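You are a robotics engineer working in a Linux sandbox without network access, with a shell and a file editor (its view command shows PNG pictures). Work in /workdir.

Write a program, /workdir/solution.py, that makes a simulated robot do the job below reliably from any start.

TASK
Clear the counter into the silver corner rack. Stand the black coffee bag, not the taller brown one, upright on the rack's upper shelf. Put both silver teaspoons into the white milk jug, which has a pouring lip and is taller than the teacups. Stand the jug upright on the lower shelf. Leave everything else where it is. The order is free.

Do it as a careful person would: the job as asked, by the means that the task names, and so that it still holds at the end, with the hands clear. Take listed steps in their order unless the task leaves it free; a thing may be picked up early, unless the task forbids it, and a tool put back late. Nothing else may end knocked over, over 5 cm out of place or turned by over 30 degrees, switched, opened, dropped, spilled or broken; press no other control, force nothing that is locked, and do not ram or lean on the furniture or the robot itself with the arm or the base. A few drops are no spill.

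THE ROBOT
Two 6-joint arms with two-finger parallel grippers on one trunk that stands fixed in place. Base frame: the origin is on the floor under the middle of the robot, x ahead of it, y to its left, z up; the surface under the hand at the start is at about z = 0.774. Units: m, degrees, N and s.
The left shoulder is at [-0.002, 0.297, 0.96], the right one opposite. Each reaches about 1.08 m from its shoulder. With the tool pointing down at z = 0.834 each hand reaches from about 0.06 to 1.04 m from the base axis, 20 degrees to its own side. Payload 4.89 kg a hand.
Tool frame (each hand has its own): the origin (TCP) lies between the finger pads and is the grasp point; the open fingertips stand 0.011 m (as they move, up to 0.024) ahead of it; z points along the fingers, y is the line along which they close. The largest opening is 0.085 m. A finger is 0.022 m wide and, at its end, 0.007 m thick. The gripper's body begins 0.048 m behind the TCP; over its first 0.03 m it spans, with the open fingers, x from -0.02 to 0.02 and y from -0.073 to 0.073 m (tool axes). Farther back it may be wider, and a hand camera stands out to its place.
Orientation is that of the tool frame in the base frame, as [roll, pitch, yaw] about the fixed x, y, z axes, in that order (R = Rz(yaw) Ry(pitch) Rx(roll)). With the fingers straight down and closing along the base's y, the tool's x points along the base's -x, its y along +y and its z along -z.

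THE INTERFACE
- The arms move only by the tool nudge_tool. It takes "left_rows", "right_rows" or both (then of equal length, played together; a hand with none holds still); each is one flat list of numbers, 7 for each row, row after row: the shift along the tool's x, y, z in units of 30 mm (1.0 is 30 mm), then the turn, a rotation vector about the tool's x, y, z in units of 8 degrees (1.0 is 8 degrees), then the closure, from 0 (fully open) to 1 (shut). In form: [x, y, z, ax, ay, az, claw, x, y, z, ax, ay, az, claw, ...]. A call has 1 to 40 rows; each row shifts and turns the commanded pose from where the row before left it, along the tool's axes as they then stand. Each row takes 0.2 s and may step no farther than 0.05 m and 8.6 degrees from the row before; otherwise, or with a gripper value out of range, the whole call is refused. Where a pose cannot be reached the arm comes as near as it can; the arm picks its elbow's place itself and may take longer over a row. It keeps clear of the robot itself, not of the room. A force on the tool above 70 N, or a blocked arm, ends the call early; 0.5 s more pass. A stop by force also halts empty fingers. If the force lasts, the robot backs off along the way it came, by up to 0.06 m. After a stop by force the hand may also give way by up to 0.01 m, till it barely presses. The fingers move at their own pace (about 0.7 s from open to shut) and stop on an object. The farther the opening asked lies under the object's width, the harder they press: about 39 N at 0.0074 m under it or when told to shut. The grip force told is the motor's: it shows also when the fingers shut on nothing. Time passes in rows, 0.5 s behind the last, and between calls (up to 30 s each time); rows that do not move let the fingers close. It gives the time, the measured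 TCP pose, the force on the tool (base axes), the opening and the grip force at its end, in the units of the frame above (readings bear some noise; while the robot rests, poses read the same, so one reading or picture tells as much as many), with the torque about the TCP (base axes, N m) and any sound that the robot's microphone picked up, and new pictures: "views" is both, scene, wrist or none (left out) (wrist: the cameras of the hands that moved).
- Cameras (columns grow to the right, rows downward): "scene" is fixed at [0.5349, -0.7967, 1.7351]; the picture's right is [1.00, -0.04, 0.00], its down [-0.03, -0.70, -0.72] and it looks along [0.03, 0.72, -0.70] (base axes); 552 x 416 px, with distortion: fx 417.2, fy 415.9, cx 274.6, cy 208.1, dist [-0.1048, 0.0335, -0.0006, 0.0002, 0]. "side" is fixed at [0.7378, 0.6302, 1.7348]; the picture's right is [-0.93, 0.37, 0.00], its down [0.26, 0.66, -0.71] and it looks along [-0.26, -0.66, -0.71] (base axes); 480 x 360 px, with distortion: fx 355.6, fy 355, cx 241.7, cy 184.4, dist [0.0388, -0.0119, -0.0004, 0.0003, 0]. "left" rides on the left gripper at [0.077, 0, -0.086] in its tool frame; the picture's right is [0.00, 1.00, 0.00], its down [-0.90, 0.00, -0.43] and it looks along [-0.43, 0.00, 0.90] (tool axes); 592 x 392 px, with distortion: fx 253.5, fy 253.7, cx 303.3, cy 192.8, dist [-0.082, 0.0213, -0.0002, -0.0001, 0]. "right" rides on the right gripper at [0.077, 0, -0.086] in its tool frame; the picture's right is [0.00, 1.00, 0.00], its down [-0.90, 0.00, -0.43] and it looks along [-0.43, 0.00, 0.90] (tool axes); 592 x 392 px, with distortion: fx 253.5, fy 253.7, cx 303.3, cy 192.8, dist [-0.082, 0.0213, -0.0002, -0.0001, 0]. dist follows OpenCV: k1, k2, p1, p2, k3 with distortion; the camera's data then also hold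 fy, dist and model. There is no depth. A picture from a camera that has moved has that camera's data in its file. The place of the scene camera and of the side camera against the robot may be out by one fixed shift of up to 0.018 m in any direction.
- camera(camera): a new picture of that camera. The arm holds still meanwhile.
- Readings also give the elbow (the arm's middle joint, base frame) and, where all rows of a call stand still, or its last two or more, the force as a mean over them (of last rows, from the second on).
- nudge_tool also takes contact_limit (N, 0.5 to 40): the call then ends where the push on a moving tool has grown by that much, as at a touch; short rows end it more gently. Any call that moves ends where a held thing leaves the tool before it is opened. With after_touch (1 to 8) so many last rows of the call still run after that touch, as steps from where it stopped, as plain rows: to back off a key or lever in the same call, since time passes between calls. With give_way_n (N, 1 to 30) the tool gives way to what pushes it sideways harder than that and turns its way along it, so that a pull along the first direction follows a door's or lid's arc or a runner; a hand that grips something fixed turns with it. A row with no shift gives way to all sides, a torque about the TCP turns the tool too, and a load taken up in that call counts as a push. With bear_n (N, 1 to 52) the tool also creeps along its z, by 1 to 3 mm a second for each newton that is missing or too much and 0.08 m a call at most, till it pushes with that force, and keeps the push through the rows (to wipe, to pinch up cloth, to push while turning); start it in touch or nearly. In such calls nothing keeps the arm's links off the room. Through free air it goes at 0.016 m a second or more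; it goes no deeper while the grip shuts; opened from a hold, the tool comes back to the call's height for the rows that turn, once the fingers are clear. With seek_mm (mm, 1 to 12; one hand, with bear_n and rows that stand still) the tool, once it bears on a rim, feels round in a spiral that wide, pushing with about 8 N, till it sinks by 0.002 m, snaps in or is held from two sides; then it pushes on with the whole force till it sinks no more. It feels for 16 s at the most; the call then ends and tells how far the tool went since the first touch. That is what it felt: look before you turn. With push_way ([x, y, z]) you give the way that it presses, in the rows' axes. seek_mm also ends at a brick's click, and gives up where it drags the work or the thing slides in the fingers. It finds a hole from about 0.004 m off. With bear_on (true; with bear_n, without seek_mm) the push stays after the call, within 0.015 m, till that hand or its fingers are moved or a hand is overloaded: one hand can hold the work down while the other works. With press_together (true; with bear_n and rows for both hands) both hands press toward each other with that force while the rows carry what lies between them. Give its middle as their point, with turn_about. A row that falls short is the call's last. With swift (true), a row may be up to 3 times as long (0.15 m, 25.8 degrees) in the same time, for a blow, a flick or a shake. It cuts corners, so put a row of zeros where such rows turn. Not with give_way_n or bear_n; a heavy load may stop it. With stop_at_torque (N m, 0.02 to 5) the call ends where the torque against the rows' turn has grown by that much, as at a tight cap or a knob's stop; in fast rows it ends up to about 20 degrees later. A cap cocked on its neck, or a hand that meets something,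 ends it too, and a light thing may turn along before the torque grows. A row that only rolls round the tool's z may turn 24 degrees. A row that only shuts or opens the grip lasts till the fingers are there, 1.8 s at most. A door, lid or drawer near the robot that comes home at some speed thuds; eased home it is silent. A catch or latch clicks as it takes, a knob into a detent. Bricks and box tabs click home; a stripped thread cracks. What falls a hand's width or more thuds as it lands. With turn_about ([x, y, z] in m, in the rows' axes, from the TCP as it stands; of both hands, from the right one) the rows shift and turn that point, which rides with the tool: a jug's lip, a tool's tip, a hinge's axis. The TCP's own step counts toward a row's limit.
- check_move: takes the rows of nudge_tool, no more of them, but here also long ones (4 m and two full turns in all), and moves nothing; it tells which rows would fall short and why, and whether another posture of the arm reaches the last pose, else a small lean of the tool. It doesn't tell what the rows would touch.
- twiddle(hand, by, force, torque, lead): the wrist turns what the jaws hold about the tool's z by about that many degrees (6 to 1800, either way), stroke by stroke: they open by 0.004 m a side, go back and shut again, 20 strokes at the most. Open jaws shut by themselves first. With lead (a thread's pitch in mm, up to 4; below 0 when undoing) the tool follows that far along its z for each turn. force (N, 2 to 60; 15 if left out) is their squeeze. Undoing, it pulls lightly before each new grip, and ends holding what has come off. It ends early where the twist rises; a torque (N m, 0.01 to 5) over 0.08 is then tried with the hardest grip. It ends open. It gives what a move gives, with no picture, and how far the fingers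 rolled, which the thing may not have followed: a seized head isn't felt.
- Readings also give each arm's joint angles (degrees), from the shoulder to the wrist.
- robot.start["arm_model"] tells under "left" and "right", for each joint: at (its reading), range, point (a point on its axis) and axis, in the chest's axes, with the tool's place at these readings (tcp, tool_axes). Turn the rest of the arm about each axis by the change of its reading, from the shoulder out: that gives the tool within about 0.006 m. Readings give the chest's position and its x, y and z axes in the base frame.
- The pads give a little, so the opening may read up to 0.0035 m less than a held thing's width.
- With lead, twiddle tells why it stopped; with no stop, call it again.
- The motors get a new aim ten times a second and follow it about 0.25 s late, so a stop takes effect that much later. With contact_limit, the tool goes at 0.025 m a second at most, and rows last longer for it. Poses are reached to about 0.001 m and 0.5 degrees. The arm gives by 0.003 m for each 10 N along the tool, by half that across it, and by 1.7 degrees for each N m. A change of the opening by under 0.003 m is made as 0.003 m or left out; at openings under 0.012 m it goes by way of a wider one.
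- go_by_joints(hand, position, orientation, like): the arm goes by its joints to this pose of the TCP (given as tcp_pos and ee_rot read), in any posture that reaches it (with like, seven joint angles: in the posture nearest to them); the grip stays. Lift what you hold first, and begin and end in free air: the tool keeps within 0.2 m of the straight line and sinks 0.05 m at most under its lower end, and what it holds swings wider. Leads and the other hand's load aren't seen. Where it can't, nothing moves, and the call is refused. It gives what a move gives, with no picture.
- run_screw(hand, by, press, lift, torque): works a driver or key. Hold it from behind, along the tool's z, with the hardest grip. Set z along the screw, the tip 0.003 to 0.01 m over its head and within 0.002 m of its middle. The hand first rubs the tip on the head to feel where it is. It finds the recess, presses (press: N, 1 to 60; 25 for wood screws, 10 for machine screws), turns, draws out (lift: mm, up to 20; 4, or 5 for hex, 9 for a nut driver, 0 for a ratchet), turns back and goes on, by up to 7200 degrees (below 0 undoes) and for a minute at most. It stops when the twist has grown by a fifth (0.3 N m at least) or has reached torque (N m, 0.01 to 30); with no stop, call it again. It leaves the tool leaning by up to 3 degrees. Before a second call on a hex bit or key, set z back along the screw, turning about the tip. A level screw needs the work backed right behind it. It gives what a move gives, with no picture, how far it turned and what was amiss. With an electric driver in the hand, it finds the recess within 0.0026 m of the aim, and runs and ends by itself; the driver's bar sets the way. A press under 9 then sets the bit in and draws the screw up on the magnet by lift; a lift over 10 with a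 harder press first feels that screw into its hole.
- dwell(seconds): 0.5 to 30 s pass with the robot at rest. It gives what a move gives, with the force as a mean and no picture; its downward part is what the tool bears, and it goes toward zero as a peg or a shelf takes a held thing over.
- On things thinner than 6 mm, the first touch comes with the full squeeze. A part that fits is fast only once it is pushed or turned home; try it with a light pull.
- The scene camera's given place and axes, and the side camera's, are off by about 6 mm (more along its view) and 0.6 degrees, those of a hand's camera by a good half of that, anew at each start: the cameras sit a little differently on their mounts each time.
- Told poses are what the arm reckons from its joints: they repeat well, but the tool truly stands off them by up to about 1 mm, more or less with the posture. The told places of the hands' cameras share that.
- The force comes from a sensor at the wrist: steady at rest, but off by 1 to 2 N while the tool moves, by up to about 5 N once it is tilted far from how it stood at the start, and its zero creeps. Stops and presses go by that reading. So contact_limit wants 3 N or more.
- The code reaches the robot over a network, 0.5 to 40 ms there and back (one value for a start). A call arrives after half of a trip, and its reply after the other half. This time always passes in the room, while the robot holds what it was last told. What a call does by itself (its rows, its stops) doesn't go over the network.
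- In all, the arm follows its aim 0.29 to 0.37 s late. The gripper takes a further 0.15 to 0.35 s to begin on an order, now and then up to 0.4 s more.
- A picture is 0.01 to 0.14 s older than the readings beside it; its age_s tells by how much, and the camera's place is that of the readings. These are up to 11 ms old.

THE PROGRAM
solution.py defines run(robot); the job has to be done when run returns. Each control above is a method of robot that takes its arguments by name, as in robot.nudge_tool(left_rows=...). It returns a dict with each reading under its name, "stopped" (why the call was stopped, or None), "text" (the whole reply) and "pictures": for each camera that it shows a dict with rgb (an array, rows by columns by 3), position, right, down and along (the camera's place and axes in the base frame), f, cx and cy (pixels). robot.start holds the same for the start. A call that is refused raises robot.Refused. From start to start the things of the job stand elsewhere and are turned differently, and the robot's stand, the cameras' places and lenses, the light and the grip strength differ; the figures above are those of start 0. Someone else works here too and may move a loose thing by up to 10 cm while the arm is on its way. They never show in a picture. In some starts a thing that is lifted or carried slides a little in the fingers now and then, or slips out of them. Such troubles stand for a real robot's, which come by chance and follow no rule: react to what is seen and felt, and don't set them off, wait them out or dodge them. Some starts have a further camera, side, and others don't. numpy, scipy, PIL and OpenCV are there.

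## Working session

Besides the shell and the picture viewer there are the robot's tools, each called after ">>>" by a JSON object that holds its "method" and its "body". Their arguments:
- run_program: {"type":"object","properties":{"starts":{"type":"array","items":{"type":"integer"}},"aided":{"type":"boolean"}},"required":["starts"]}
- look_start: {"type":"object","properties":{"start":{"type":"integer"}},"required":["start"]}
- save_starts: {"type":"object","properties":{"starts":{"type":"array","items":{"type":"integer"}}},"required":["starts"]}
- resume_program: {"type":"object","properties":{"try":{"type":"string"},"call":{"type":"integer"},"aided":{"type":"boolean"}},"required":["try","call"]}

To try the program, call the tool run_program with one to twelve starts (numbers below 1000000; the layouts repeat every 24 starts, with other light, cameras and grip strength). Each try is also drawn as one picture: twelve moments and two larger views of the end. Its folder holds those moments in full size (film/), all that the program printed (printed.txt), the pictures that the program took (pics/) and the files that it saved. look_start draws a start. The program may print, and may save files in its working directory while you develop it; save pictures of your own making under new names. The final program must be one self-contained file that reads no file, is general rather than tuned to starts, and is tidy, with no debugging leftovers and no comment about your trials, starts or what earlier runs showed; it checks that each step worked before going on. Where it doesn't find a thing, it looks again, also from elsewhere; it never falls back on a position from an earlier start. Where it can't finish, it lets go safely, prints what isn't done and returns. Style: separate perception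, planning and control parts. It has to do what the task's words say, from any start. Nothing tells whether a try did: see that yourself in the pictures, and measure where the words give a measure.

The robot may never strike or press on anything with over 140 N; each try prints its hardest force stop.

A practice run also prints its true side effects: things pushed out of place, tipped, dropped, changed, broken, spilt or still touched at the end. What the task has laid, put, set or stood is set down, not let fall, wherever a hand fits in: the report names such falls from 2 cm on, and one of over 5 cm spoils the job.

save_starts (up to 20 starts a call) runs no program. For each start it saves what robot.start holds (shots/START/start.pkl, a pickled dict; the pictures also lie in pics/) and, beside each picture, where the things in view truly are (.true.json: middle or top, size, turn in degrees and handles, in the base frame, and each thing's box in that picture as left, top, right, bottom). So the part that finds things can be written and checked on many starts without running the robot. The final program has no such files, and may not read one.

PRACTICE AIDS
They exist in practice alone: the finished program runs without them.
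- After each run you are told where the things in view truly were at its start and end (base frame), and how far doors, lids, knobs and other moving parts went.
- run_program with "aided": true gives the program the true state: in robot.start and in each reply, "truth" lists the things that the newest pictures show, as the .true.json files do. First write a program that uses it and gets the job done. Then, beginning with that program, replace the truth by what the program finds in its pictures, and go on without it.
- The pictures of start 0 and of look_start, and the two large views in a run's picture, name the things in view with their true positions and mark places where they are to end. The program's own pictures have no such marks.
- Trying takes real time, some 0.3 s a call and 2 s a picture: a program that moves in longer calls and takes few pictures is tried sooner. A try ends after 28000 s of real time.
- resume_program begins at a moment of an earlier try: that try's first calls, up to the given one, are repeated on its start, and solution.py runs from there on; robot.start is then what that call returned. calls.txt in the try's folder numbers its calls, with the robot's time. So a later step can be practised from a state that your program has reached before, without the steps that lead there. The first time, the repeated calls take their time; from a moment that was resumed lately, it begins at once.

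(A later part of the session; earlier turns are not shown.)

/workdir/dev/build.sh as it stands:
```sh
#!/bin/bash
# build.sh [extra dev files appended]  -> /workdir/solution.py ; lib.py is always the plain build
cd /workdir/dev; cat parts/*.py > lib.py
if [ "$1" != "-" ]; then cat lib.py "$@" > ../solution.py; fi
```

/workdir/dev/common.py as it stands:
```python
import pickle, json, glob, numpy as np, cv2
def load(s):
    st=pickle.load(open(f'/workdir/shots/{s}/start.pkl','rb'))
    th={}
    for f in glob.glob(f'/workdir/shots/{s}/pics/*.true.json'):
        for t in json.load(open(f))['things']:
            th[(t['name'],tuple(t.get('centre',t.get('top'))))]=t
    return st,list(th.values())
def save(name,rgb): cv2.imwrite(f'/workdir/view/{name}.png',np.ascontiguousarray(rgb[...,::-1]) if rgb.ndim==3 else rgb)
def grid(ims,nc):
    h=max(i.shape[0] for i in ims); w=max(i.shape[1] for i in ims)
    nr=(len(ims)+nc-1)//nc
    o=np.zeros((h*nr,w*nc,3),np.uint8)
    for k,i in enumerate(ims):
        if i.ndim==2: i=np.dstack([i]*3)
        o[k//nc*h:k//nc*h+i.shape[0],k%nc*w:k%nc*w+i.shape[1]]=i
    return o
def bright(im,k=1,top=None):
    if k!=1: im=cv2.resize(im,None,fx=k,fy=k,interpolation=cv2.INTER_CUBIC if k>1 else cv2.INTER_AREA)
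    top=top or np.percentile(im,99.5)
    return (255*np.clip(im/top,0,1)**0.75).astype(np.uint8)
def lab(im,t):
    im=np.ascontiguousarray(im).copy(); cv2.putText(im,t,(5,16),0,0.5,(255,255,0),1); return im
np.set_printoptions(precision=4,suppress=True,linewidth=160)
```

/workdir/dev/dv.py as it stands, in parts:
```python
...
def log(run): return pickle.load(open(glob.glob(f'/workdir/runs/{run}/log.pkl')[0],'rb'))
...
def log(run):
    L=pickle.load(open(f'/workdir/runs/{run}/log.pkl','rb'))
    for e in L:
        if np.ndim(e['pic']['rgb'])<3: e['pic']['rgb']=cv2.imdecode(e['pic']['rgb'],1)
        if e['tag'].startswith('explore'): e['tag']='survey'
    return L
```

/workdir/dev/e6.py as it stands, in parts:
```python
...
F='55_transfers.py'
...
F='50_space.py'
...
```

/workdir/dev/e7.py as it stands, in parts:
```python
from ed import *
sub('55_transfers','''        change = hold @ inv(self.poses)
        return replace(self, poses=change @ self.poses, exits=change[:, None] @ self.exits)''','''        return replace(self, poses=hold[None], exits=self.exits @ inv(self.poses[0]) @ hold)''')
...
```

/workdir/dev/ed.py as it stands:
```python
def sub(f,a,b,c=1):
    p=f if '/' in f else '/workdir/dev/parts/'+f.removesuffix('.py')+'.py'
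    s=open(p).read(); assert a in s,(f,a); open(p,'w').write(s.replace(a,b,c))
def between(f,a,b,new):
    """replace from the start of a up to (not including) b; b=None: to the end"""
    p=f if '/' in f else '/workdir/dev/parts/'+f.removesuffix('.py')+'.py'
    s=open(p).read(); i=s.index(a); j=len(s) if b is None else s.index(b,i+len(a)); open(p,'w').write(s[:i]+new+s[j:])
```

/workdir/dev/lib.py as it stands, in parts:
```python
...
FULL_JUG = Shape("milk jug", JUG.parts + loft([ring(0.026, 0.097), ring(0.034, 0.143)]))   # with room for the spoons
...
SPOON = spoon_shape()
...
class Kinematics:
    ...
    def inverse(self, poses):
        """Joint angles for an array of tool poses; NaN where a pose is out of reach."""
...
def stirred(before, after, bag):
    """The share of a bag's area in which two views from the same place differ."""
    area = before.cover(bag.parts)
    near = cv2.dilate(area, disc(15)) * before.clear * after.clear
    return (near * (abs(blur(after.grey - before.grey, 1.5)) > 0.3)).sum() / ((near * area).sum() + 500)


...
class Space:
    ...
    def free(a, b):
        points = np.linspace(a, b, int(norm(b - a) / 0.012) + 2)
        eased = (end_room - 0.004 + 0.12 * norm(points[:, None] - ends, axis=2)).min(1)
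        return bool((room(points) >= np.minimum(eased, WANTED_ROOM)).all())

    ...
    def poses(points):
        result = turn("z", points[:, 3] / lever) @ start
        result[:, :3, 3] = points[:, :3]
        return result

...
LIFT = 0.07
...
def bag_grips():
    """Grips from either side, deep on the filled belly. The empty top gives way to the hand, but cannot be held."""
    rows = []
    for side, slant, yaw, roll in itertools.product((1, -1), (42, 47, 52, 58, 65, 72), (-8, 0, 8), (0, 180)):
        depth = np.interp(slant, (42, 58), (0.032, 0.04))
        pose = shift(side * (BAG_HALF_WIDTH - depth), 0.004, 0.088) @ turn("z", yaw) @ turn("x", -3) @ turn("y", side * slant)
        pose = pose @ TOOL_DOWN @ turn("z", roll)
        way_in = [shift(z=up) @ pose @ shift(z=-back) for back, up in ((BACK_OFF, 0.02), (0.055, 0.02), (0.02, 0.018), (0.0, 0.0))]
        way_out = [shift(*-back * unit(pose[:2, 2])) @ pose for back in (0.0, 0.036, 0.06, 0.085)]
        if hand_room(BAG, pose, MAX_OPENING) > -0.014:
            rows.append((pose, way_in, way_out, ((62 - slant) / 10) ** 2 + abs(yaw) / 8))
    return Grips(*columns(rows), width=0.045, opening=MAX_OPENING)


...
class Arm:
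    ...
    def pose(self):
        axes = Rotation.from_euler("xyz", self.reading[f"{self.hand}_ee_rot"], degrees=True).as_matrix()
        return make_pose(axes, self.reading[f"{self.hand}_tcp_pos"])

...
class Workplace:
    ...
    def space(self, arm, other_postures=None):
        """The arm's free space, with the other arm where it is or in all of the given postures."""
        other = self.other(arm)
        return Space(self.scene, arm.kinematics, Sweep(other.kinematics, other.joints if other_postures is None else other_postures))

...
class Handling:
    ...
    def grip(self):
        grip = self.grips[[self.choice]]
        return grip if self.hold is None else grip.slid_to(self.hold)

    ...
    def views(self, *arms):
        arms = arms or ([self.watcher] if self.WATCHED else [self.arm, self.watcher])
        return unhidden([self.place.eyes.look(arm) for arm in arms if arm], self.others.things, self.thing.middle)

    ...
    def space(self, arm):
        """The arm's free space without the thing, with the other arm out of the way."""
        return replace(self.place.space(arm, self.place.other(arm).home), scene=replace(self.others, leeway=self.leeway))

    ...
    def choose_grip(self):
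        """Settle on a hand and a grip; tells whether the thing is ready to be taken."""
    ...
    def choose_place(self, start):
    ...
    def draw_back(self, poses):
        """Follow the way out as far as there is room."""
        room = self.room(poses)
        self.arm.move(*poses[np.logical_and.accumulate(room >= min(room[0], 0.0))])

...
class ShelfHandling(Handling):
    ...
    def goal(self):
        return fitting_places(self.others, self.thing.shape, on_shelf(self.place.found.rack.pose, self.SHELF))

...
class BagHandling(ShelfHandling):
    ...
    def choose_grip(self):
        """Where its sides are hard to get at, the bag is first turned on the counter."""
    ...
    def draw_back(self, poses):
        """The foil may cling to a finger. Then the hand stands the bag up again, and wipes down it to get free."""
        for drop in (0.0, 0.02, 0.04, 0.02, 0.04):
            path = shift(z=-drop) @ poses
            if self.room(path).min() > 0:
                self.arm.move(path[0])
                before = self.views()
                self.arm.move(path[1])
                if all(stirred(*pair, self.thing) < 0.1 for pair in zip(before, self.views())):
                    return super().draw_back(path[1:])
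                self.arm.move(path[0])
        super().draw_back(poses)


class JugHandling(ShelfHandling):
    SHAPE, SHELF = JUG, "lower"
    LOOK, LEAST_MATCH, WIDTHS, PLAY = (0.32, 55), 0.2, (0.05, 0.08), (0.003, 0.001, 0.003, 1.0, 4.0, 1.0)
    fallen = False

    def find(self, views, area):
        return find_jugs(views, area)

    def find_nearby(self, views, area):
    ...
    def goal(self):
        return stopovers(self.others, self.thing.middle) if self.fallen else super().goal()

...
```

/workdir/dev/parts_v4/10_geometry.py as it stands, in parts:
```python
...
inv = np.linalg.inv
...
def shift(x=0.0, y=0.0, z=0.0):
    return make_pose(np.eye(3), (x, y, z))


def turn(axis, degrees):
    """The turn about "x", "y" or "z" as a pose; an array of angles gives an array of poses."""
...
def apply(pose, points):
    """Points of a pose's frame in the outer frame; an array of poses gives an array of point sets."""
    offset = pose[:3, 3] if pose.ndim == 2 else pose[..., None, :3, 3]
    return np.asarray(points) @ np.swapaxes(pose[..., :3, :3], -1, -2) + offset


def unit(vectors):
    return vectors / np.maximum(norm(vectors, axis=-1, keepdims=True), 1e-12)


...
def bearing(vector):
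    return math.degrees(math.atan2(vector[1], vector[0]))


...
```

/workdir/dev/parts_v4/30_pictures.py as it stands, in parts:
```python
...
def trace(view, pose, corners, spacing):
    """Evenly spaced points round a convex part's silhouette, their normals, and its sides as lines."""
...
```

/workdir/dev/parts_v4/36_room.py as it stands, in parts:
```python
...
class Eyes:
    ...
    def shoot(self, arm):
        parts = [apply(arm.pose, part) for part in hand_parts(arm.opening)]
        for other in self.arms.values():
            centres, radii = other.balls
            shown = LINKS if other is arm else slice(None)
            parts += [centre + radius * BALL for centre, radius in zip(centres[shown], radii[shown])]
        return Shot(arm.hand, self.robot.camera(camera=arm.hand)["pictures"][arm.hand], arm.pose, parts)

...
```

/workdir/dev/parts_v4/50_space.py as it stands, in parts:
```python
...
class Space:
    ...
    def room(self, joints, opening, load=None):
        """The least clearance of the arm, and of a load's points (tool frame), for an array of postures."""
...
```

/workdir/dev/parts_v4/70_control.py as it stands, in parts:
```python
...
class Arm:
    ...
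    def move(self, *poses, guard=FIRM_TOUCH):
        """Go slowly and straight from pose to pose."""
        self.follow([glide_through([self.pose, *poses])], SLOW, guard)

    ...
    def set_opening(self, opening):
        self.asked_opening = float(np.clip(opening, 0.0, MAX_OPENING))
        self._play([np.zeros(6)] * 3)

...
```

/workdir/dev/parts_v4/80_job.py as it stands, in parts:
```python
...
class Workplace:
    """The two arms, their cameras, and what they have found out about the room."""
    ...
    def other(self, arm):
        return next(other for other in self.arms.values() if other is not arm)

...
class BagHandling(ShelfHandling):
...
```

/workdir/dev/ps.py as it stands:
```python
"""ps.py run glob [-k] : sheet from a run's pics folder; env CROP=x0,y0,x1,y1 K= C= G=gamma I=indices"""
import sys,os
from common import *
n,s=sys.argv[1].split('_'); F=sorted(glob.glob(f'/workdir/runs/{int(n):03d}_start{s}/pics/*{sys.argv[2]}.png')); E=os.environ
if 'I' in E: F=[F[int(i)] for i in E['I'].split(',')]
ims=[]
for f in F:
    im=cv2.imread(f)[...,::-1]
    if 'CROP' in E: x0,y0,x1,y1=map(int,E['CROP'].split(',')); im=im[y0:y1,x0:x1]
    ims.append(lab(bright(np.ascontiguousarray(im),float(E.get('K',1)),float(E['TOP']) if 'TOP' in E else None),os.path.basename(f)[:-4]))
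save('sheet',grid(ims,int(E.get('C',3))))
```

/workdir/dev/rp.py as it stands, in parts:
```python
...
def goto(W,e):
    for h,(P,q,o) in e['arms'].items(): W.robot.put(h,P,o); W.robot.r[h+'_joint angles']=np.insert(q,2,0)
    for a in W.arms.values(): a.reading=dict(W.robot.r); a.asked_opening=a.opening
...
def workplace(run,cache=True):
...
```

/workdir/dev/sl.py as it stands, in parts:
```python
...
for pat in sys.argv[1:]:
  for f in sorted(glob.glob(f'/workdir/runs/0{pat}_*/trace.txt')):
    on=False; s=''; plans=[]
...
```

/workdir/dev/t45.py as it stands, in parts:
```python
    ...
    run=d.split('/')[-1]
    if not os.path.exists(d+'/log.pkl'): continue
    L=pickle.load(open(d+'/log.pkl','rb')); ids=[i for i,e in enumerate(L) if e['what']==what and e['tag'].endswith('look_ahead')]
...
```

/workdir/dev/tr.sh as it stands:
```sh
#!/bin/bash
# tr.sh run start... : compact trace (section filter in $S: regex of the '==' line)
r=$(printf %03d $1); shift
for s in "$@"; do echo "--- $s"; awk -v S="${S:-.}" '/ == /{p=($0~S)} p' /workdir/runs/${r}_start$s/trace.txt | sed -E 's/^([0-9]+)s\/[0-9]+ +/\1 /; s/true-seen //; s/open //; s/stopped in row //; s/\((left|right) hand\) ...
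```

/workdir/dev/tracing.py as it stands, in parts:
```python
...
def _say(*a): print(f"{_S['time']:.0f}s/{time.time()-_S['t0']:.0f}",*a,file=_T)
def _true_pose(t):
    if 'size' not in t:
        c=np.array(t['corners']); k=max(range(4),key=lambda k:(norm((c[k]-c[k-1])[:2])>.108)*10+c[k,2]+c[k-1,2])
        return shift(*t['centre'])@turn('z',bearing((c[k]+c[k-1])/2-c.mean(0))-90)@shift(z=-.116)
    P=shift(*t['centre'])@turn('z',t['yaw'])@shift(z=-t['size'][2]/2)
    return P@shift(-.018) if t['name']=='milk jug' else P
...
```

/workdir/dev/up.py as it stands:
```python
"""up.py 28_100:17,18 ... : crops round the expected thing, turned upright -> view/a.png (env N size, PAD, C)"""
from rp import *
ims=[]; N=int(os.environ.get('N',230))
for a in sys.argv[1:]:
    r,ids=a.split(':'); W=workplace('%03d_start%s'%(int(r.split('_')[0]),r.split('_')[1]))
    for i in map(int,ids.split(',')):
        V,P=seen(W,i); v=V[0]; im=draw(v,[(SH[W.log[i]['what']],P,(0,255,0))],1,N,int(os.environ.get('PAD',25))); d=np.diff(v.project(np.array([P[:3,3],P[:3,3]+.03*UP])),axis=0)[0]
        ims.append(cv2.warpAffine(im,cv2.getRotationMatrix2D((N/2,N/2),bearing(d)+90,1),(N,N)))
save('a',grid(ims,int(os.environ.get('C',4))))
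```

View /workdir/view/a.png

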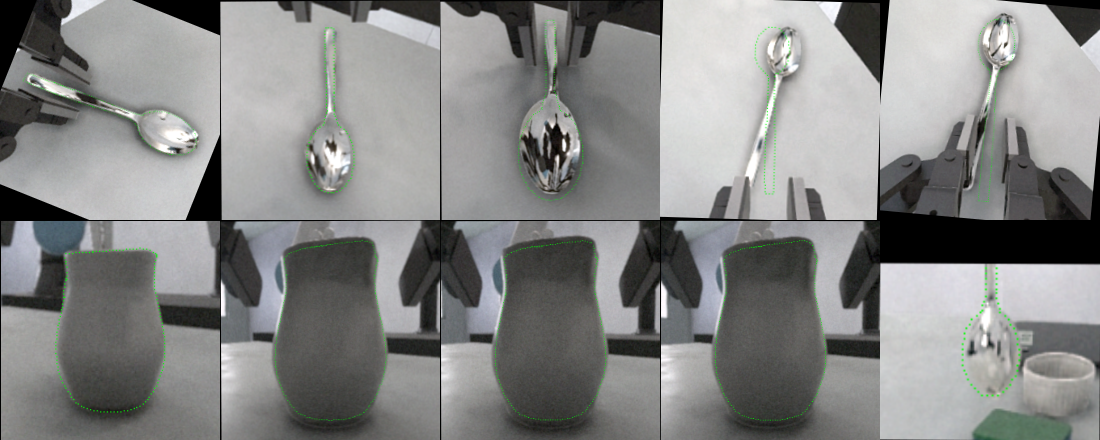

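```bash
cd /workdir/dev; for s in 118 119; do awk -v s=$s '($2>181 && $2<185 && s==118)||($2>124 && $2<128 && s==119)' ../runs/035_start$s/calls.txt; done; grep -n "RIM_HEIGHT\|RACK_\|SHELF_H" parts/20_shapes.py | head; sed -n '/^BAG_/,/^BROWN/p' parts/20_shapes.py; export OMP_NUM_THREADS=1; N=330 C=3 PAD=60 python up.py 35_118:23,24,26 35_119:18,21,23
```

```text
71 181.4 s nudge_tool
72 182.4 s dwell
73 184.5 s nudge_tool
51 124.3 s nudge_tool
52 125.4 s dwell
53 127.3 s nudge_tool
122:SHELF_HEIGHTS = {"lower": 0.0135, "upper": 0.2635}
123:RACK_CORNER = np.array([0.105, 0.105])
124:RACK_RADIUS = 0.259
125:RIM_HEIGHT = 0.044
133:    edge = RACK_CORNER + np.vstack([(0.0, 0.0), (0.012 - RACK_RADIUS, 0.0), RACK_RADIUS * np.c_[np.cos(arc), np.sin(arc)],
134:                                    (0.0, 0.012 - RACK_RADIUS), (0.0, 0.0)])
135:    top = SHELF_HEIGHTS["upper"] + RIM_HEIGHT
139:    for z in SHELF_HEIGHTS.values():
141:        parts += loft([np.vstack([box([x * k], [y * k], (z, z + RIM_HEIGHT)) for k in (1.0, 0.98)]) for x, y in edge])
BAG_HALF_WIDTH = 0.0592
BAG_BELLY = (0.0, 0.003, 0.1)
BAG = Shape("black coffee bag", [pouch(BAG_HALF_WIDTH, [(0.0, -0.043, 0.029), (0.05, -0.042, 0.035), (0.097, -0.036, 0.040),
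                                                        (0.16, -0.002, 0.044), (0.232, 0.043, 0.045)])])
BROWN_BAG = Shape("brown coffee bag", [pouch(0.052, [(0.0, -0.044, 0.035), (0.06, -0.046, 0.040), (0.12, -0.040, 0.043),
```

View /workdir/view/a.png

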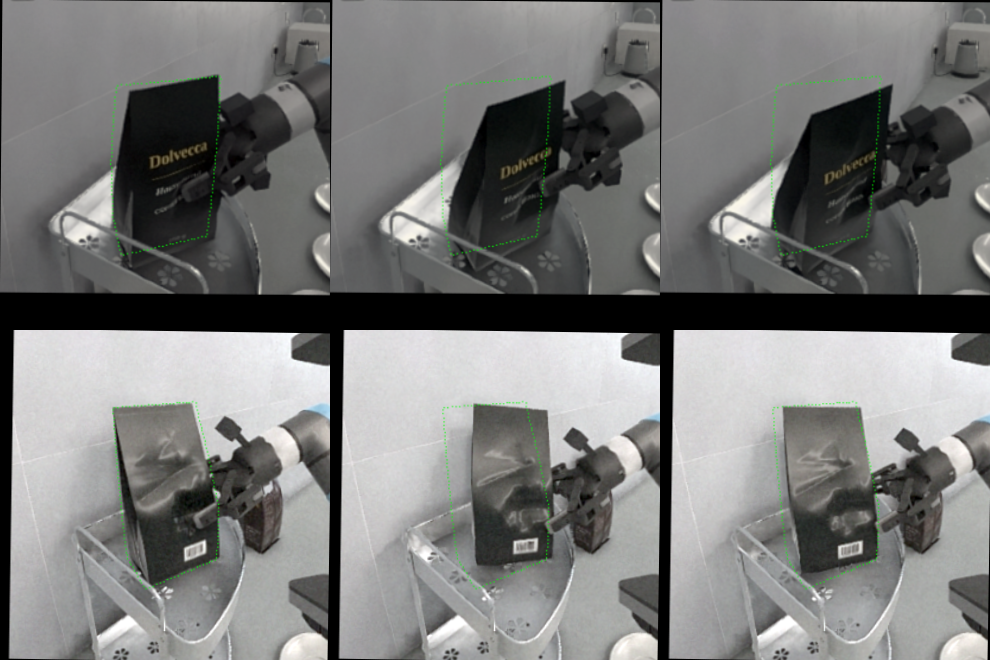

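```bash
cd /workdir/dev; cat > hk.py <<'E'
"""hk.py runs... : bag grip table"""
import glob,re,sys,pickle,numpy as np
for d in sorted(sum([glob.glob(f'/workdir/runs/{int(r):03d}_*') for r in sys.argv[1:]],[])):
    t=open(d+'/trace.txt').read().split('== black')[1].split('== ')[0]
    g=re.findall(r'grip (\S+) (\d+)',t); h=re.findall(r'#(\d+) held \S+ \[(.*?)\] ?(?:true-seen \[(.*?)\] yaw (\S+))?',t); z=np.array(re.findall(r'plan right \S+ \[(.*?)\]',t)[-1].split(),float)
    L=pickle.load(open(d+'/log.pkl','rb')); P=L[int(h[0][0])]['arms']['right'][0]
    last=re.findall(r'track_bag \S+ moved (\d+)',t.split(' grip ')[0])[-1]
    print(d[-12:].split('/')[-1].replace('start',''),f"side {-np.sign(z[0]):+.0f} sl {np.degrees(np.arccos(-z[2])):.0f} yw {z[1]+.03:+.2f}",'up' if P[2,0]>0 else 'dn','mv',last,' '.join(f'{a}/{b}' for a,b in g),'held',[int(float(v)) for v in h[0][1].split()],h[0][3],re.findall(r'stirred (\S+)',t))
E
python hk.py 27 28 35
```

```text
027_1 side +1 sl 52 yw +0.11 dn mv 13 5.3/46 3.8/46 3.6/46 4.2/46 3.6/46 3.4/46 4.0/46 3.4/46 3.8/46 3.7/46 held [12, -1, -1, -1, 14, -2] 104 []
027_13 side -1 sl 52 yw -0.11 up mv 5 6.1/47 4.5/46 4.2/46 3.8/46 3.7/46 3.5/46 4.0/46 held [-5, 0, 12, 0, -11, -2] -14 []
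027_2 side +1 sl 58 yw +0.00 dn mv 6 6.5/37 5.4/37 5.2/37 5.6/37 held [1, 0, 12, 1, 5, 2] 6 []
027_20 side +1 sl 58 yw +0.00 up mv 6 6.7/47 3.0/20 2.2/15 1.8/15 2.3/15 1.9/14 1.4/14 2.2/14 2.4/14 1.8/14 held [-26, 2, 29, 0, -54, 0] 8 []
027_21 side +1 sl 58 yw +0.12 up mv 5 5.7/47 4.5/46 3.6/46 4.4/46 held [-4, 1, 13, -1, -10, 0] 10 []
027_3 side +1 sl 52 yw +0.00 up mv 8 6.2/47 4.6/47 5.0/47 4.7/47 held [-6, 2, 11, 0, -3, 0] 11 []
027_5 side -1 sl 47 yw +0.10 up mv 10 5.3/47 3.0/46 3.0/46 2.8/46 4.6/41 4.6/41 3.9/41 held [2, -1, 21, 0, -12, -1] -12 []
027_7 side +1 sl 58 yw +0.00 dn mv 3 6.9/40 6.5/40 4.8/39 5.1/39 4.3/39 5.0/39 4.9/39 held [4, -3, 12, 0, 11, 0] 11 []
027_8 side +1 sl 47 yw -0.01 dn mv 8 6.0/44 4.5/43 4.1/43 4.8/43 held [4, -1, 13, -3, 7, -4] 9 []
027_9 side -1 sl 58 yw +0.00 up mv 10 6.0/44 4.7/44 5.2/43 4.9/43 4.3/43 4.8/43 3.8/43 held [-4, 2, 12, -3, -12, 0] -15 []
028_100 side +1 sl 52 yw +0.00 dn mv 1 4.8/46 3.8/44 2.8/43 3.8/39 3.5/39 4.0/39 3.3/39 held [13, -4, 15, 1, 45, -6] 6 []
028_102 side -1 sl 52 yw +0.00 dn mv 18 6.7/46 5.3/46 4.4/45 4.4/45 held [4, 0, 11, 0, 6, -1] -7 []
028_106 side -1 sl 58 yw +0.00 dn mv 3 6.6/47 4.5/47 4.6/47 4.7/47 held [4, 0, 10, 1, 7, -1] -6 []
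028_107 side -1 sl 58 yw -0.12 up mv 13 6.3/47 4.1/46 4.1/46 3.6/46 3.8/46 3.6/46 3.7/46 held [-7, 1, 12, 0, -20, 0] -17 []
028_108 side -1 sl 58 yw +0.00 up mv 2 4.1/40 3.9/40 3.0/40 2.9/40 held [-3, 1, 10, -1, -5, -3] -10 []
028_110 side +1 sl 52 yw +0.00 dn mv 2 6.6/32 6.6/32 6.1/31 5.5/31 held [2, -3, 11, 1, 4, -1] 8 []
028_111 side +1 sl 58 yw +0.00 dn mv 5 6.6/39 6.0/39 6.1/39 5.2/39 held [3, -2, 9, -1, 7, -1] 12 []
028_112 side -1 sl 58 yw +0.00 up mv 17 5.7/47 4.7/47 3.6/46 3.2/46 4.1/46 3.3/46 3.3/46 held [-6, 0, 11, 1, -14, -2] -12 []
028_96 side -1 sl 58 yw +0.00 up mv 2 7.1/45 5.3/44 3.4/44 3.0/44 3.5/44 3.9/44 3.7/44 held [-8, 0, 13, 0, -13, -1] -14 []
028_97 side +1 sl 52 yw +0.00 dn mv 3 6.3/45 4.8/45 4.2/45 4.2/45 held [0, -2, 13, 1, 5, -1] 9 []
035_100 side +1 sl 52 yw +0.00 dn mv 0 5.7/46 4.4/46 4.3/46 4.2/46 held [1, -1, 10, 2, 6, 0] 10 ['0.00']
035_104 side +1 sl 58 yw -0.12 up mv 12 5.7/47 5.2/46 4.3/46 4.0/46 held [-6, 0, -9, 0, -11, 3] 6 ['0.00']
035_107 side -1 sl 58 yw -0.12 up mv 14 6.0/47 4.8/47 3.5/46 3.2/46 3.0/46 3.5/46 3.2/46 held [-8, 0, 11, 0, -26, 2] 0 ['0.00']
035_113 side +1 sl 58 yw +0.00 dn mv 5 6.0/46 4.9/46 4.7/46 4.9/46 held [4, -3, 12, -2, 8, -1] 15 ['0.00']
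035_114 side -1 sl 58 yw +0.00 dn mv 12 6.7/46 5.5/46 4.9/46 4.8/46 held [4, 0, 9, 0, 6, -1] -9 ['0.00']
035_115 side -1 sl 58 yw +0.00 dn mv 14 6.2/47 5.2/47 4.3/46 4.8/46 held [4, -1, 10, 1, 6, -2] -9 ['0.02']
035_117 side +1 sl 58 yw +0.00 up mv 8 5.5/44 5.1/44 4.2/44 4.6/44 held [-4, 2, 14, -1, -7, 1] 9 ['0.02']
035_118 side -1 sl 58 yw +0.00 dn mv 14 6.6/38 5.2/38 4.8/38 4.6/38 held [4, 0, 9, 1, 9, -3] -3 ['0.32', '0.14', '0.15']
035_119 side +1 sl 58 yw +0.12 up mv 4 5.8/47 4.2/47 4.2/47 4.0/47 held [-2, 1, 13, -1, -9, 1] 10 ['0.24', '0.18', '0.04']
035_121 side +1 sl 58 yw +0.00 dn mv 4 5.8/47 2.9/42 3.4/42 3.4/42 held [9, -2, 11, 1, 4, -1] 6 ['0.00']
```

```bash
cd /workdir/dev; export OMP_NUM_THREADS=1; cat > t54.py <<'E'
from rp import *
for s in (118,119,100,104,107,113,114,115,117,121):
    W=workplace(f'035_start{s}'); e=[e for e in W.log if e['tag']=='' and e['what'].startswith('black')][-2]; goto(W,e)
    e=[e for e in W.log if e['tag']=='' and e['what'].startswith('black') and e['expect'][2,3]>1][0]
    h=BagHandling(W,W.found.bag); h.arm=W.arms['right']; P=e['arms']['right'][0]; d=unit(P[:2,2]); sg=np.sign(P[2,0])
    print(s,'up' if sg>0 else 'dn',[[int(1e3*h.room(np.array([shift(*-b*d,-drop)@P@turn('y',-sg*p) for b in (0,.036,.06,.085)])).min()) for p in (0,8,16)] for drop in (.02,.03,.04,.05)])
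E
python t54.py
```

```text
118 dn [[16, 17, 18], [9, 9, 9], [-4, -4, 0], [-4, -4, 0]]
119 up [[6, 10, 10], [0, 3, 3], [-4, -4, -4], [-9, -7, -7]]
100 dn [[11, 11, 10], [4, 4, 3], [-4, -4, -4], [-7, -7, -7]]
104 up [[0, 13, 13], [-6, 0, 0], [-8, -4, -4], [-9, -6, -4]]
107 up [[13, 17, 14], [4, 5, 6], [-4, 0, 2], [-7, -7, -7]]
113 dn [[14, 14, 12], [3, 3, 5], [0, 0, 0], [-4, -4, -4]]
114 dn [[13, 14, 14], [4, 5, 5], [-4, 0, 0], [-4, -4, -4]]
115 dn [[14, 14, 14], [5, 5, 5], [0, 0, 0], [-4, -4, -4]]
117 up [[13, 13, 13], [4, 0, 0], [-4, -4, -4], [-4, -4, -4]]
121 dn [[17, 18, 18], [5, 5, 5], [0, 0, 0], [-4, 0, 0]]
```

```bash
cd /workdir/dev; export OMP_NUM_THREADS=1; sed -i 's/for b in (0,.036,.06,.085)/for b in (0,.018,.036)/; s/(.02,.03,.04,.05)\]/(.03,.035,.04,.05)]/' t54.py; python t54.py
```

```text
118 dn [[16, 20, 23], [12, 17, 22], [5, 12, 17], [-1, 1, 5]]
119 up [[0, 10, 21], [-3, 6, 17], [-3, 3, 12], [-4, -3, 3]]
100 dn [[12, 17, 19], [8, 12, 15], [4, 8, 12], [-4, 0, 4]]
104 up [[-6, 5, 17], [-8, 0, 13], [-8, -3, 9], [-9, -8, 0]]
107 up [[4, 9, 10], [-2, 4, 6], [-4, 0, 3], [-7, -7, -7]]
113 dn [[13, 17, 21], [9, 13, 17], [0, 4, 9], [-4, -2, 0]]
114 dn [[13, 17, 22], [8, 13, 17], [4, 8, 13], [-4, 0, 4]]
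115 dn [[13, 17, 22], [9, 13, 17], [4, 9, 13], [-4, 0, 5]]
117 up [[7, 15, 24], [5, 12, 21], [3, 8, 14], [-2, 0, 6]]
121 dn [[16, 22, 27], [12, 17, 22], [8, 12, 18], [0, 4, 9]]
```

```bash
cd /workdir/dev; cat > x6.py <<'E'

def _run(robot):
    W=Workplace(robot); a=min(W.arms.values(),key=lambda a:a.opening); H=a.pose; R=turn('z',bearing(H[:3,2]))[:3,:3]
    def look(n):
        W.eyes.shoot(W.other(a)); T=_S['truth']; b=[t for t in T if t['name']=='coffee bag' and 'size' not in t][0]; c=(b['centre']-H[:3,3])@R*1e3
        _say(n,np.round((a.pose-H)[:3,3]@R*1e3),'bag',np.round(c),[t['yaw'] for t in T if 'upper' in t['name']][:1],np.round(a.reading[a.hand+'_ft_force']@R,1)); return c
    a.set_opening(.085); c0=look('open')
    for drop in (0,.02,.04,.04):
        D=shift(z=-drop)@H@turn('y',-np.sign(H[2,0])*350*drop); a.move(D); c0=look('down')
        a.move(shift(*-.036*R[:,0])@D); c=look('back')
        if c[0]>c0[0]-8: break
        a.move(D)
    a.move(shift(*-.06*R[:,0])@H,shift(*-.085*R[:,0])@H); look('out')
E
./build.sh tracing.py x6.py
```

```text
(no output)
```

>>> {"method": "resume_program", "body": {"try": "035_start118", "call": 72, "aided": true}}

```text
start 118: the program ran to its end; ended at 210 s after 24 calls; force stops 0; side effects: none; picture: runs/036_start118/film.png
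truly, at the start (base frame, m): coffee bag middle [0.935, -0.26, 0.892], turned 24.0 degrees; corner rack upper shelf top [0.869, 0.043, 1.04], turned -88.0 degrees; teaspoon middle [0.308, -0.262, 0.783], turned 171.0 degrees; milk jug middle [0.621, 0.156, 0.826], turned 121.0 degrees; teaspoon middle [0.414, 0.169, 0.783], turned -34.0 degrees; corner rack lower shelf top [0.869, 0.043, 0.79], turned -88.0 degrees
truly, at the end (base frame, m): coffee bag middle [0.842, 0.074, 1.149]; corner rack upper shelf top [0.869, 0.043, 1.04], turned -88.0 degrees; teaspoon middle [0.308, -0.262, 0.783], turned 171.0 degrees; milk jug middle [0.621, 0.156, 0.826], turned 121.0 degrees; teaspoon middle [0.414, 0.169, 0.783], turned -34.0 degrees; corner rack lower shelf top [0.869, 0.043, 0.79], turned -88.0 degrees; corner rack middle [0.847, 0.02, 0.952], turned -88.0 degrees; saucer middle [0.631, -0.127, 0.787], turned -88.0 degrees
```

```bash
cd /workdir; cat runs/036_start118/trace.txt
```

```text
184s/235 open [ 0. -0. -1.] bag [22. 23. 19.] [-88.0] [-1.   0.4 -1. ]
185s/238 down [ 0. -0.  0.] bag [23. 23. 19.] [-88.0] [-1.1  0.6 -1.3]
188s/244 back [-37.  -1.  -0.] bag [ 7. 32. 16.] [-88.0] [-0.6  0.4 -0.9]
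192s/253 down [  0.   0. -18.] bag [26. 36.  9.] [-88.0] [-1.8  1.7  4. ]
195s/262 back [-36.   0. -20.] bag [ 9. 36. 14.] [-88.0] [-0.6  0.  -0.3]
198s/272 down [ -0.   0. -39.] bag [26. 42.  6.] [-88.0] [-2.   1.9  3.4]
201s/279 back [-36.  -0. -41.] bag [-2. 50.  5.] [-88.0] [ 0.   0.6 -0.1]
204s/288 down [ -0.  -0. -40.] bag [34. 44.  7.] [-88.0] [-2.2  0.9  0. ]
206s/294 back [-36.   0. -40.] bag [30. 40. 11.] [-88.0] [ 0.1  0.6 -0.5]
210s/301 out [-84.   0.   1.] bag [31. 36. 13.] [-88.0] [ 0.4  0.4 -0.3]
210s/301 end
```

```bash
cd /workdir/dev; CROP=190,20,430,290 K=1.1 C=5 python ps.py 36_118 left
```

```text
(no output)
```

View /workdir/view/sheet.png

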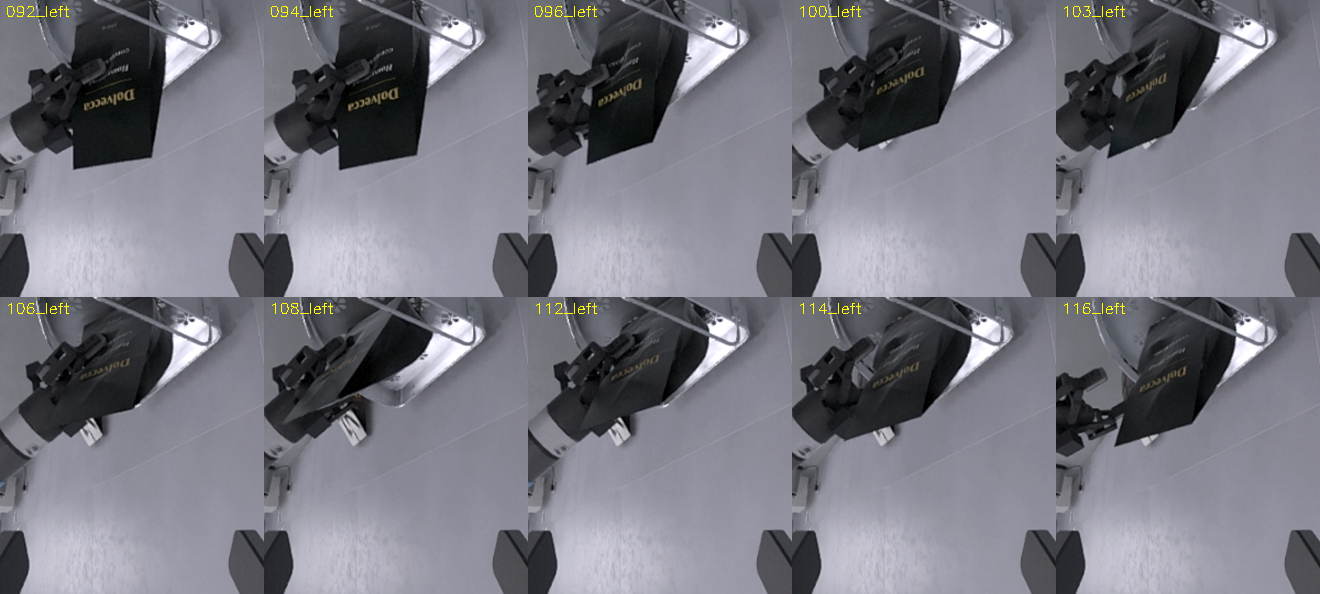

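```bash
cd /workdir/dev; awk '$2>140 && $2<147' ../runs/035_start118/calls.txt; cat > e8.py <<'E'
from ed import *
sub('55_transfers',"((62 - slant) / 10) ** 2 + abs(yaw) / 8))","((62 - slant) / 10) ** 2 + max(side * yaw / 8, -side * yaw / 2)))")
between('80_job','''        """The foil may cling''','''class JugHandling''','''        """The foil may cling to a finger. Then the hand stands the bag up again, and wipes down it to get free."""
        for drop in (0.0, 0.02, 0.025, 0.03, 0.035):
            path = shift(z=-drop) @ poses[:2] @ turn("y", -350 * drop * np.sign(poses[0, 2, 0]))
            if self.room(path).min() > 0:
                self.arm.move(path[0])
                before = self.views()
                self.arm.move(path[1])
                if all(stirred(*pair, self.thing) < 0.1 for pair in zip(before, self.views())):
                    break
        super().draw_back(poses[1:])


''')
E
python e8.py; ./build.sh -; export OMP_NUM_THREADS=1; cat > t55.py <<'E'
from rp import *
import lib
W=workplace('035_start113'); e=W.log[55]; goto(W,e); F=W.found
W.scene.things=[t for t in W.scene.things if t.shape is not SPOON]; F.bag.pose=dict(e['things'])['black coffee bag']; F.jug.pose=e['expect']; F.jug.shape=FULL_JUG
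h=JugHandling(W,F.jug); h.choose_grip(); h.hold=h.grip.poses[0]; print(h.arm.hand,h.hold[:3,2],h.hold[2,0])
def w(space,start,goal,o,load,f=plan_level_carry):
    q=space.arm.inverse(np.array([start,goal])); r=f(space,start,goal,o,load); print(space.wary,q.round(),space.room(q,o,load).round(3),start[:3,3].round(2),goal[:3,3].round(2),round(bearing(start[:3,2])),round(bearing(goal[:3,2])),r and len(r)); return r
lib.plan_level_carry=w; np.set_printoptions(suppress=True)
try: h.choose_place(shift(z=LIFT)@F.jug.pose@h.hold)
except Trouble as t: print(t)
E
python t55.py
```

```text
56 142.7 s nudge_tool
57 143.7 s dwell
58 145.3 s nudge_tool
59 146.3 s dwell
right [ 0.75   0.433 -0.5  ] -0.8660254037844387
True [[ 47.  52.  55.  57. 128. 153.]
 [ -6.  30. 131. 210.  51. -28.]] [0.048 0.015] [0.51 0.03 0.91] [ 0.64 -0.19  0.92] -88 41 None
False [[ 47.  52.  55.  57. 128. 153.]
 [ -6.  30. 131. 210.  51. -28.]] [0.048 0.06 ] [0.51 0.03 0.91] [ 0.64 -0.19  0.92] -88 41 None
True [[ 47.  52.  55.  57. 128. 153.]
 [ 18.  33. 125. 217. 109.  11.]] [0.048 0.015] [0.51 0.03 0.91] [ 0.64 -0.17  0.92] -88 -4 None
False [[ 47.  52.  55.  57. 128. 153.]
 [ 18.  33. 125. 217. 109.  11.]] [0.048 0.056] [0.51 0.03 0.91] [ 0.64 -0.17  0.92] -88 -4 None
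True [[  47.   52.   55.   57.  128.  153.]
 [ -12.   27.  109.  123.   31. -105.]] [0.048 0.015] [0.51 0.03 0.91] [ 0.65 -0.19  0.92] -88 86 None
False [[  47.   52.   55.   57.  128.  153.]
 [ -12.   27.  109.  123.   31. -105.]] [0.048 0.06 ] [0.51 0.03 0.91] [ 0.65 -0.19  0.92] -88 86 None
there is no way to its place
```

```bash
cd /workdir/dev; cat sheet.py | head -5; export OMP_NUM_THREADS=1; python sheet.py 35_113:61,87; sed -n '/^def make_jug/,/^BAG_HALF/p;/^JUG/,/^BAG_HALF/p' parts/20_shapes.py | uniq | head -50; sed -n '/^def hand_balls/,/^class/p' parts/25_robot.py; python - <<'E'
from rp import *
W=workplace('035_start113')
for i in (61,74,80,87):
    e=W.log[i]; J=_true_pose([t for t in e['truth'] if t['name']=='milk jug'][0]) if 0 else e['expect']; P=inv(J)@e['arms']['left'][0]; print(i,P[:3,3].round(3),P[:3,2].round(2),P[2,0].round(2),[(apply(inv(J),t['centre']).round(3)) for t in e['truth'] if t['name']=='teaspoon'])
E
```

```text
"""sheet.py run:i,j run:k ... [-k scale] [-c cols]: logged pictures side by side"""
import sys
from dv import *
a=sys.argv[1:]; k=1; c=2
if '-k' in a: i=a.index('-k'); k=float(a[i+1]); del a[i:i+2]
JUG, JUG_BODY = jug_shape()
FULL_JUG = Shape("milk jug", JUG.parts + loft([ring(0.026, 0.097), ring(0.034, 0.143)]))   # with room for the spoons
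RIMLESS_JUG = Shape("milk jug", [part for part in JUG.parts if part[:, 2].max() < 0.08 or part[:, 0].min() > 0])
SPOON = spoon_shape()
SPOON_END = (-0.07, 0.0, 0.002)
RACK = rack_shape()
# A bag's printed front faces +y; its sealed top edge runs along x, above the front.
BAG_HALF_WIDTH = 0.0592
def hand_balls(opening):
    """The gripper and its camera as balls (x, y, z, radius) in the tool frame; the pads' come first."""
    half, tip = opening / 2, fingertip(opening)
    palm, pad, knuckle, crank = linkage(opening)
    finger = [(x, half + 0.0035, tip - back, 0.004) for x in (-0.0075, 0.0075) for back in (0.0035, 0.013, 0.026)]
    finger += [(0.0, half + 0.0075, tip - 0.019, 0.007)]
    finger += [(x, y, z, 0.009) for x in (-0.01, 0.01) for y, z in (pad, (palm + pad) / 2, knuckle, (knuckle + crank) / 2, crank)]
    finger += [(0.0, 0.008, -0.068, 0.02), (0.0, 0.025, -0.088, 0.022), (-0.047, 0.012, -0.089, 0.013), (-0.047, 0.012, -0.109, 0.013)]
    balls = [(x, side * y, z, radius) for x, y, z, radius in finger for side in (1, -1)]
    balls += [(*point, 0.012) for point in ring(0.029, -0.108, 8)]
    balls += [(0.0, 0.0, z, 0.042) for z in (-0.13, -0.16, -0.19)]
    return np.array(balls + [(0.082, 0.0, -0.097, 0.02), (0.055, 0.0, -0.112, 0.01)])


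# Which of an arm's balls cover what.
PADS, HAND_BODY, CAMERA, WRIST, LINKS = slice(0, 14), slice(38, 55), slice(53, 55), slice(57, 60), slice(63, None)


class Kinematics:
61 [-0.022  0.013  0.08 ] [ 0.75 -0.43 -0.5 ] -0.87 [array([ 0.008, -0.003,  0.073]), array([0.008, 0.003, 0.071])]
74 [-0.023  0.013  0.079] [ 0.75 -0.43 -0.5 ] -0.87 [array([ 0.008, -0.003,  0.072]), array([0.007, 0.003, 0.071])]
80 [-0.023  0.013  0.079] [ 0.75 -0.43 -0.5 ] -0.86 [array([ 0.009, -0.003,  0.072]), array([0.007, 0.003, 0.071])]
87 [-0.001  0.001  0.066] [ 0.74 -0.43 -0.51] -0.86 [array([ 0.011, -0.004,  0.072]), array([0.009, 0.003, 0.071])]
```

View /workdir/view/sheet.png

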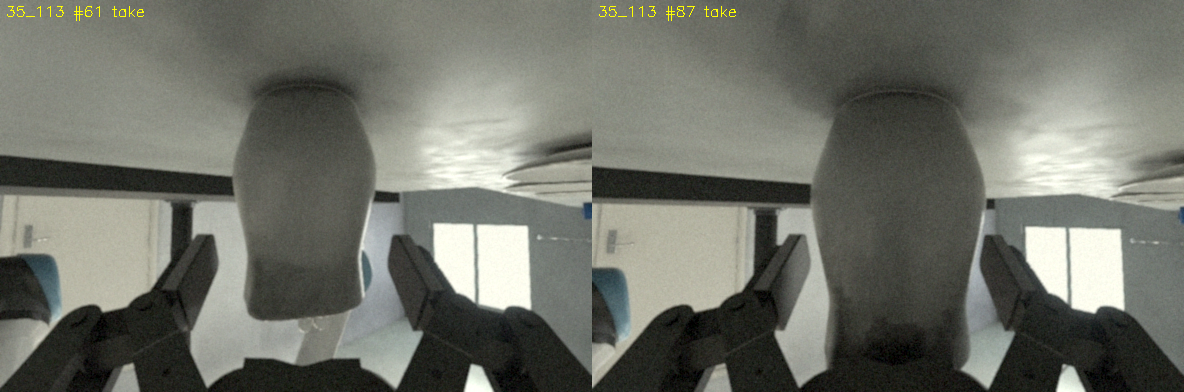

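```bash
cd /workdir/dev; S=spoon ./tr.sh 35 118 107 121 | grep -v "^[0-9]* stop [0-9]* touch" | awk '/ spoon [0-9]/{l=$0; next} /delivery/{print l; next} /stop .* held/{next} {print}' | sed 's/TROUBLE.*left the tool.*/SLIP/' | grep -v ' jug \| handle' | cut -c1-90; cat sl.py | head -20
```

```text
--- 118
207 == teaspoon
207 plan right 12.9 [0.21 -0 -0.98]
207 plan right 7.3 [0.09 -0 -1 ]
230 #33 spoon 0.63/1.0 moved 1 [3 0 -1] yaw 0
246 SLIP
266 #36 find_spoons ['0.86/3.0 [0.376 0.236 0.777] -80']
266 plan left 15.1 [0 -0.24 -0.97]
266 plan right 7.0 [0 -0 -1]
287 #40 spoon 0.61/1.0 moved 0 [2 1 -1] yaw -0
300 SLIP
320 #43 find_spoons ['0.84/3.0 [0.374 0.25 0.777] -80']
320 plan left 15.1 [0 -0.24 -0.97]
320 plan right 7.0 [-0.26 -0 -0.97]
340 #47 spoon 0.59/1.0 moved 1 [3 1 -1] yaw -0 tilt 5/0
352 SLIP
370 #50 find_spoons ['0.86/3.0 [0.373 0.253 0.777] -80']
370 plan left 15.1 [0 -0.24 -0.97]
370 plan right 7.3 [-0.5 -0 -0.87]
387 #54 spoon 0.54/1.0 moved 4 [3 1 -1] yaw 0 tilt 5/0
402 #56 held 0.46/1.1 [-2 0 -3 -0 1 -0] [-1 1 -2.] yaw 0 tilt 6/0
410 down dz 0.9 0.0067
416 plan left 5.0 [0.57 -0 -0.82]
436 #62 spoon 0.63/1.0 moved 3 [1 -3 -1] yaw 5 tilt 5/0
455 SLIP
473 #65 find_spoons ['0.81/3.0 [0.448 0.23 0.777] -156']
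473 plan left 5.5 [0.57 -0 -0.82]
491 #69 spoon 0.62/1.0 moved 1 [1 -1 -1] yaw -0 tilt 13/0
513 #72 held 0.29/1.1 [2 -0 2 -0 -6 0] [-1 -1 -1.] yaw 12 tilt 97/92
528 down dz 0.5 0.0077
534 == teaspoon
534 plan left 5.6 [0.57 -0 -0.82]
557 #79 spoon 0.52/1.0 moved 3 [1 3 -1] yaw -2
578 #82 held 0.32/1.1 [1 0 2 0 4 -0] [-1 1 0.] yaw 15 tilt 82/76
596 down dz 0.6 0.0077
616 find_rack 3 (([0.867, 0.042, 0.776]), -88.7)
--- 107
138 == teaspoon
138 plan left 5.0 [0.57 -0 -0.82]
158 #25 spoon 0.63/1.0 moved 3 [2 -3 -1] yaw 4
174 SLIP
195 #28 find_spoons ['0.85/3.0 [0.403 -0.101 0.78 ] 171']
195 plan right 5.5 [0.57 -0 -0.82]
213 #32 spoon 0.57/0.9 moved 2 [2 1 -1] yaw 0 tilt 18/0
226 SLIP
245 #35 find_spoons ['0.68/3.0 [0.421 -0.114 0.78 ] -172']
245 plan left 6.0 [0.57 -0 -0.82]
263 #39 spoon 0.61/1.0 moved 3 [4 -0 0] yaw 0 tilt 176/0
276 SLIP
295 #42 find_spoons ['0.72/3.0 [0.432 -0.11 0.78 ] -168']
295 plan left 6.5 [0.57 -0 -0.82]
311 #46 spoon 0.60/1.0 moved 1 [5 -1 1] yaw 0 tilt 176/0
324 SLIP
346 #49 find_spoons ['0.75/3.0 [0.441 -0.11 0.78 ] -170']
346 plan left 7.0 [0.47 -0 -0.88]
362 #53 spoon 0.58/1.0 moved 1 [5 -0 0] yaw 1 tilt 176/0
385 #56 held 0.35/1.0 [1 -0 0 0 1 0] [4 -0 1.] yaw 6 tilt 91/85
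400 down dz 4.1 0.0081
407 == teaspoon
407 plan left 5.0 [0.57 -0 -0.82]
425 #63 spoon 0.62/1.0 moved 1 [0 -2 -0] yaw 4
447 #66 held 0.30/1.4 [-2 0 -2 0 -3 -0] [1 0 1.] yaw 155 tilt 91/90
465 down dz 8.2 0.0073
486 find_rack 3 (([0.888, -0.058, 0.78 ]), -92.3)
--- 121
193 == teaspoon
193 plan right 5.0 [0.57 -0 -0.82]
214 #29 spoon 0.62/1.0 moved 3 [2 -2 -0] yaw 3
229 SLIP
248 #32 find_spoons ['0.65/3.0 [0.425 0.183 0.764] -137']
248 plan left 5.5 [0.57 -0 -0.82]
266 #36 spoon 0.57/1.0 moved 2 [3 -0 1] yaw -1 tilt 176/0
279 SLIP
298 #39 find_spoons ['0.67/3.0 [0.428 0.183 0.764] -136']
298 plan left 6.0 [0.57 -0 -0.82]
313 TROUBLE it is not where it was expected in take
331 #44 find_spoons ['0.80/3.0 [0.375 0.216 0.764] -155']
331 plan left 6.5 [0.57 -0 -0.82]
344 #48 spoon 0.59/1.0 moved 1 [2 -0 -2] yaw -3 tilt 150/0
358 SLIP
377 #51 find_spoons ['0.81/3.0 [0.385 0.265 0.764] 179']
377 plan left 7.0 [0.47 -0 -0.88]
397 #55 spoon 0.59/0.9 moved 3 [1 2 -0] yaw -3 tilt 5/0
409 SLIP
428 #58 find_spoons ['0.83/3.0 [0.386 0.265 0.764] 180', '0.64/1.7 [0.477 0.428 0.764] 67'
428 plan left 7.0 [0.57 -0 -0.82]
448 #62 spoon 0.61/1.0 moved 2 [2 -2 -0] yaw 4
471 #65 held 0.46/1.1 [-0 -0 1 -0 1 0] [0 -0 2.] yaw -2 tilt 85/84
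487 down dz -0.2 0.0075
493 == teaspoon
493 plan left 11.0 [0.34 0.23 -0.91]
493 plan left 7.2 [0.09 -0 -1 ]
523 TROUBLE the fingers missed it in take
544 #75 find_spoons ['0.75/3.0 [0.475 0.429 0.764] 62']
544 plan left 11.5 [0.34 0.23 -0.91]
544 plan left 7.2 [0.09 -0 -1 ]
562 #79 spoon 0.62/1.0 moved 1 [0 0 -0] yaw 1 tilt 18/0
584 #81 held 0.37/1.0 [4 -0 -0 0 -9 -0] [-2 0 -2.] yaw 2 tilt 21/9
592 down dz 1.6 0.0072
598 plan left 5.0 [0.57 -0 -0.82]
616 #87 spoon 0.57/0.8 moved 2 [1 2 -0] yaw -1 tilt 18/0
630 SLIP
650 #90 find_spoons ['0.81/3.0 [0.424 0.359 0.764] 158']
650 plan left 6.7 [0.57 -0 -0.82]
668 #94 spoon 0.58/1.0 moved 4 [1 -2 -0] yaw 4 tilt 18/0
692 #97 held 0.49/1.0 [7 0 -1 0 -7 -0] [-0 1 0.] yaw -134 tilt 87/93
710 down dz 1.3 0.0075
729 find_rack 3 (([0.858, -0.014, 0.764]), -92.5)
import glob,re,sys,collections,math
C=collections.defaultdict(lambda:[0,0]); per=[]
for pat in sys.argv[1:]:
  for f in sorted(glob.glob(f'/workdir/runs/0{pat}_*/trace.txt')):
    on=False; s=''; plans=[]
    for l in open(f):
        if ' == ' in l: on='teaspoon' in l
        if not on: continue
        m=re.search(r'plan (\w+) ([\d.]+) \[(.*)\]',l)
        if m: plans.append((float(m[2]),round(math.degrees(math.acos(-float(m[3].split()[2]))))))
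        if 'delivery' in l and plans:
            lean=plans[-1][1] if len(plans)<2 or plans[-2][0]<=10 or plans[-1][0]+4<plans[-2][0] else plans[-2][1]; plans=[]; C[lean][0]+=1; s+=f' {lean}'
        if 'stop' in l and 'left the tool' in l and 'TROUBLE' not in l: C[lean][1]+=1; s+='!'
    per.append(f.split('start')[1].split('/')[0]+':'+s)
print(' | '.join(per)); print(sorted(C.items()))
```

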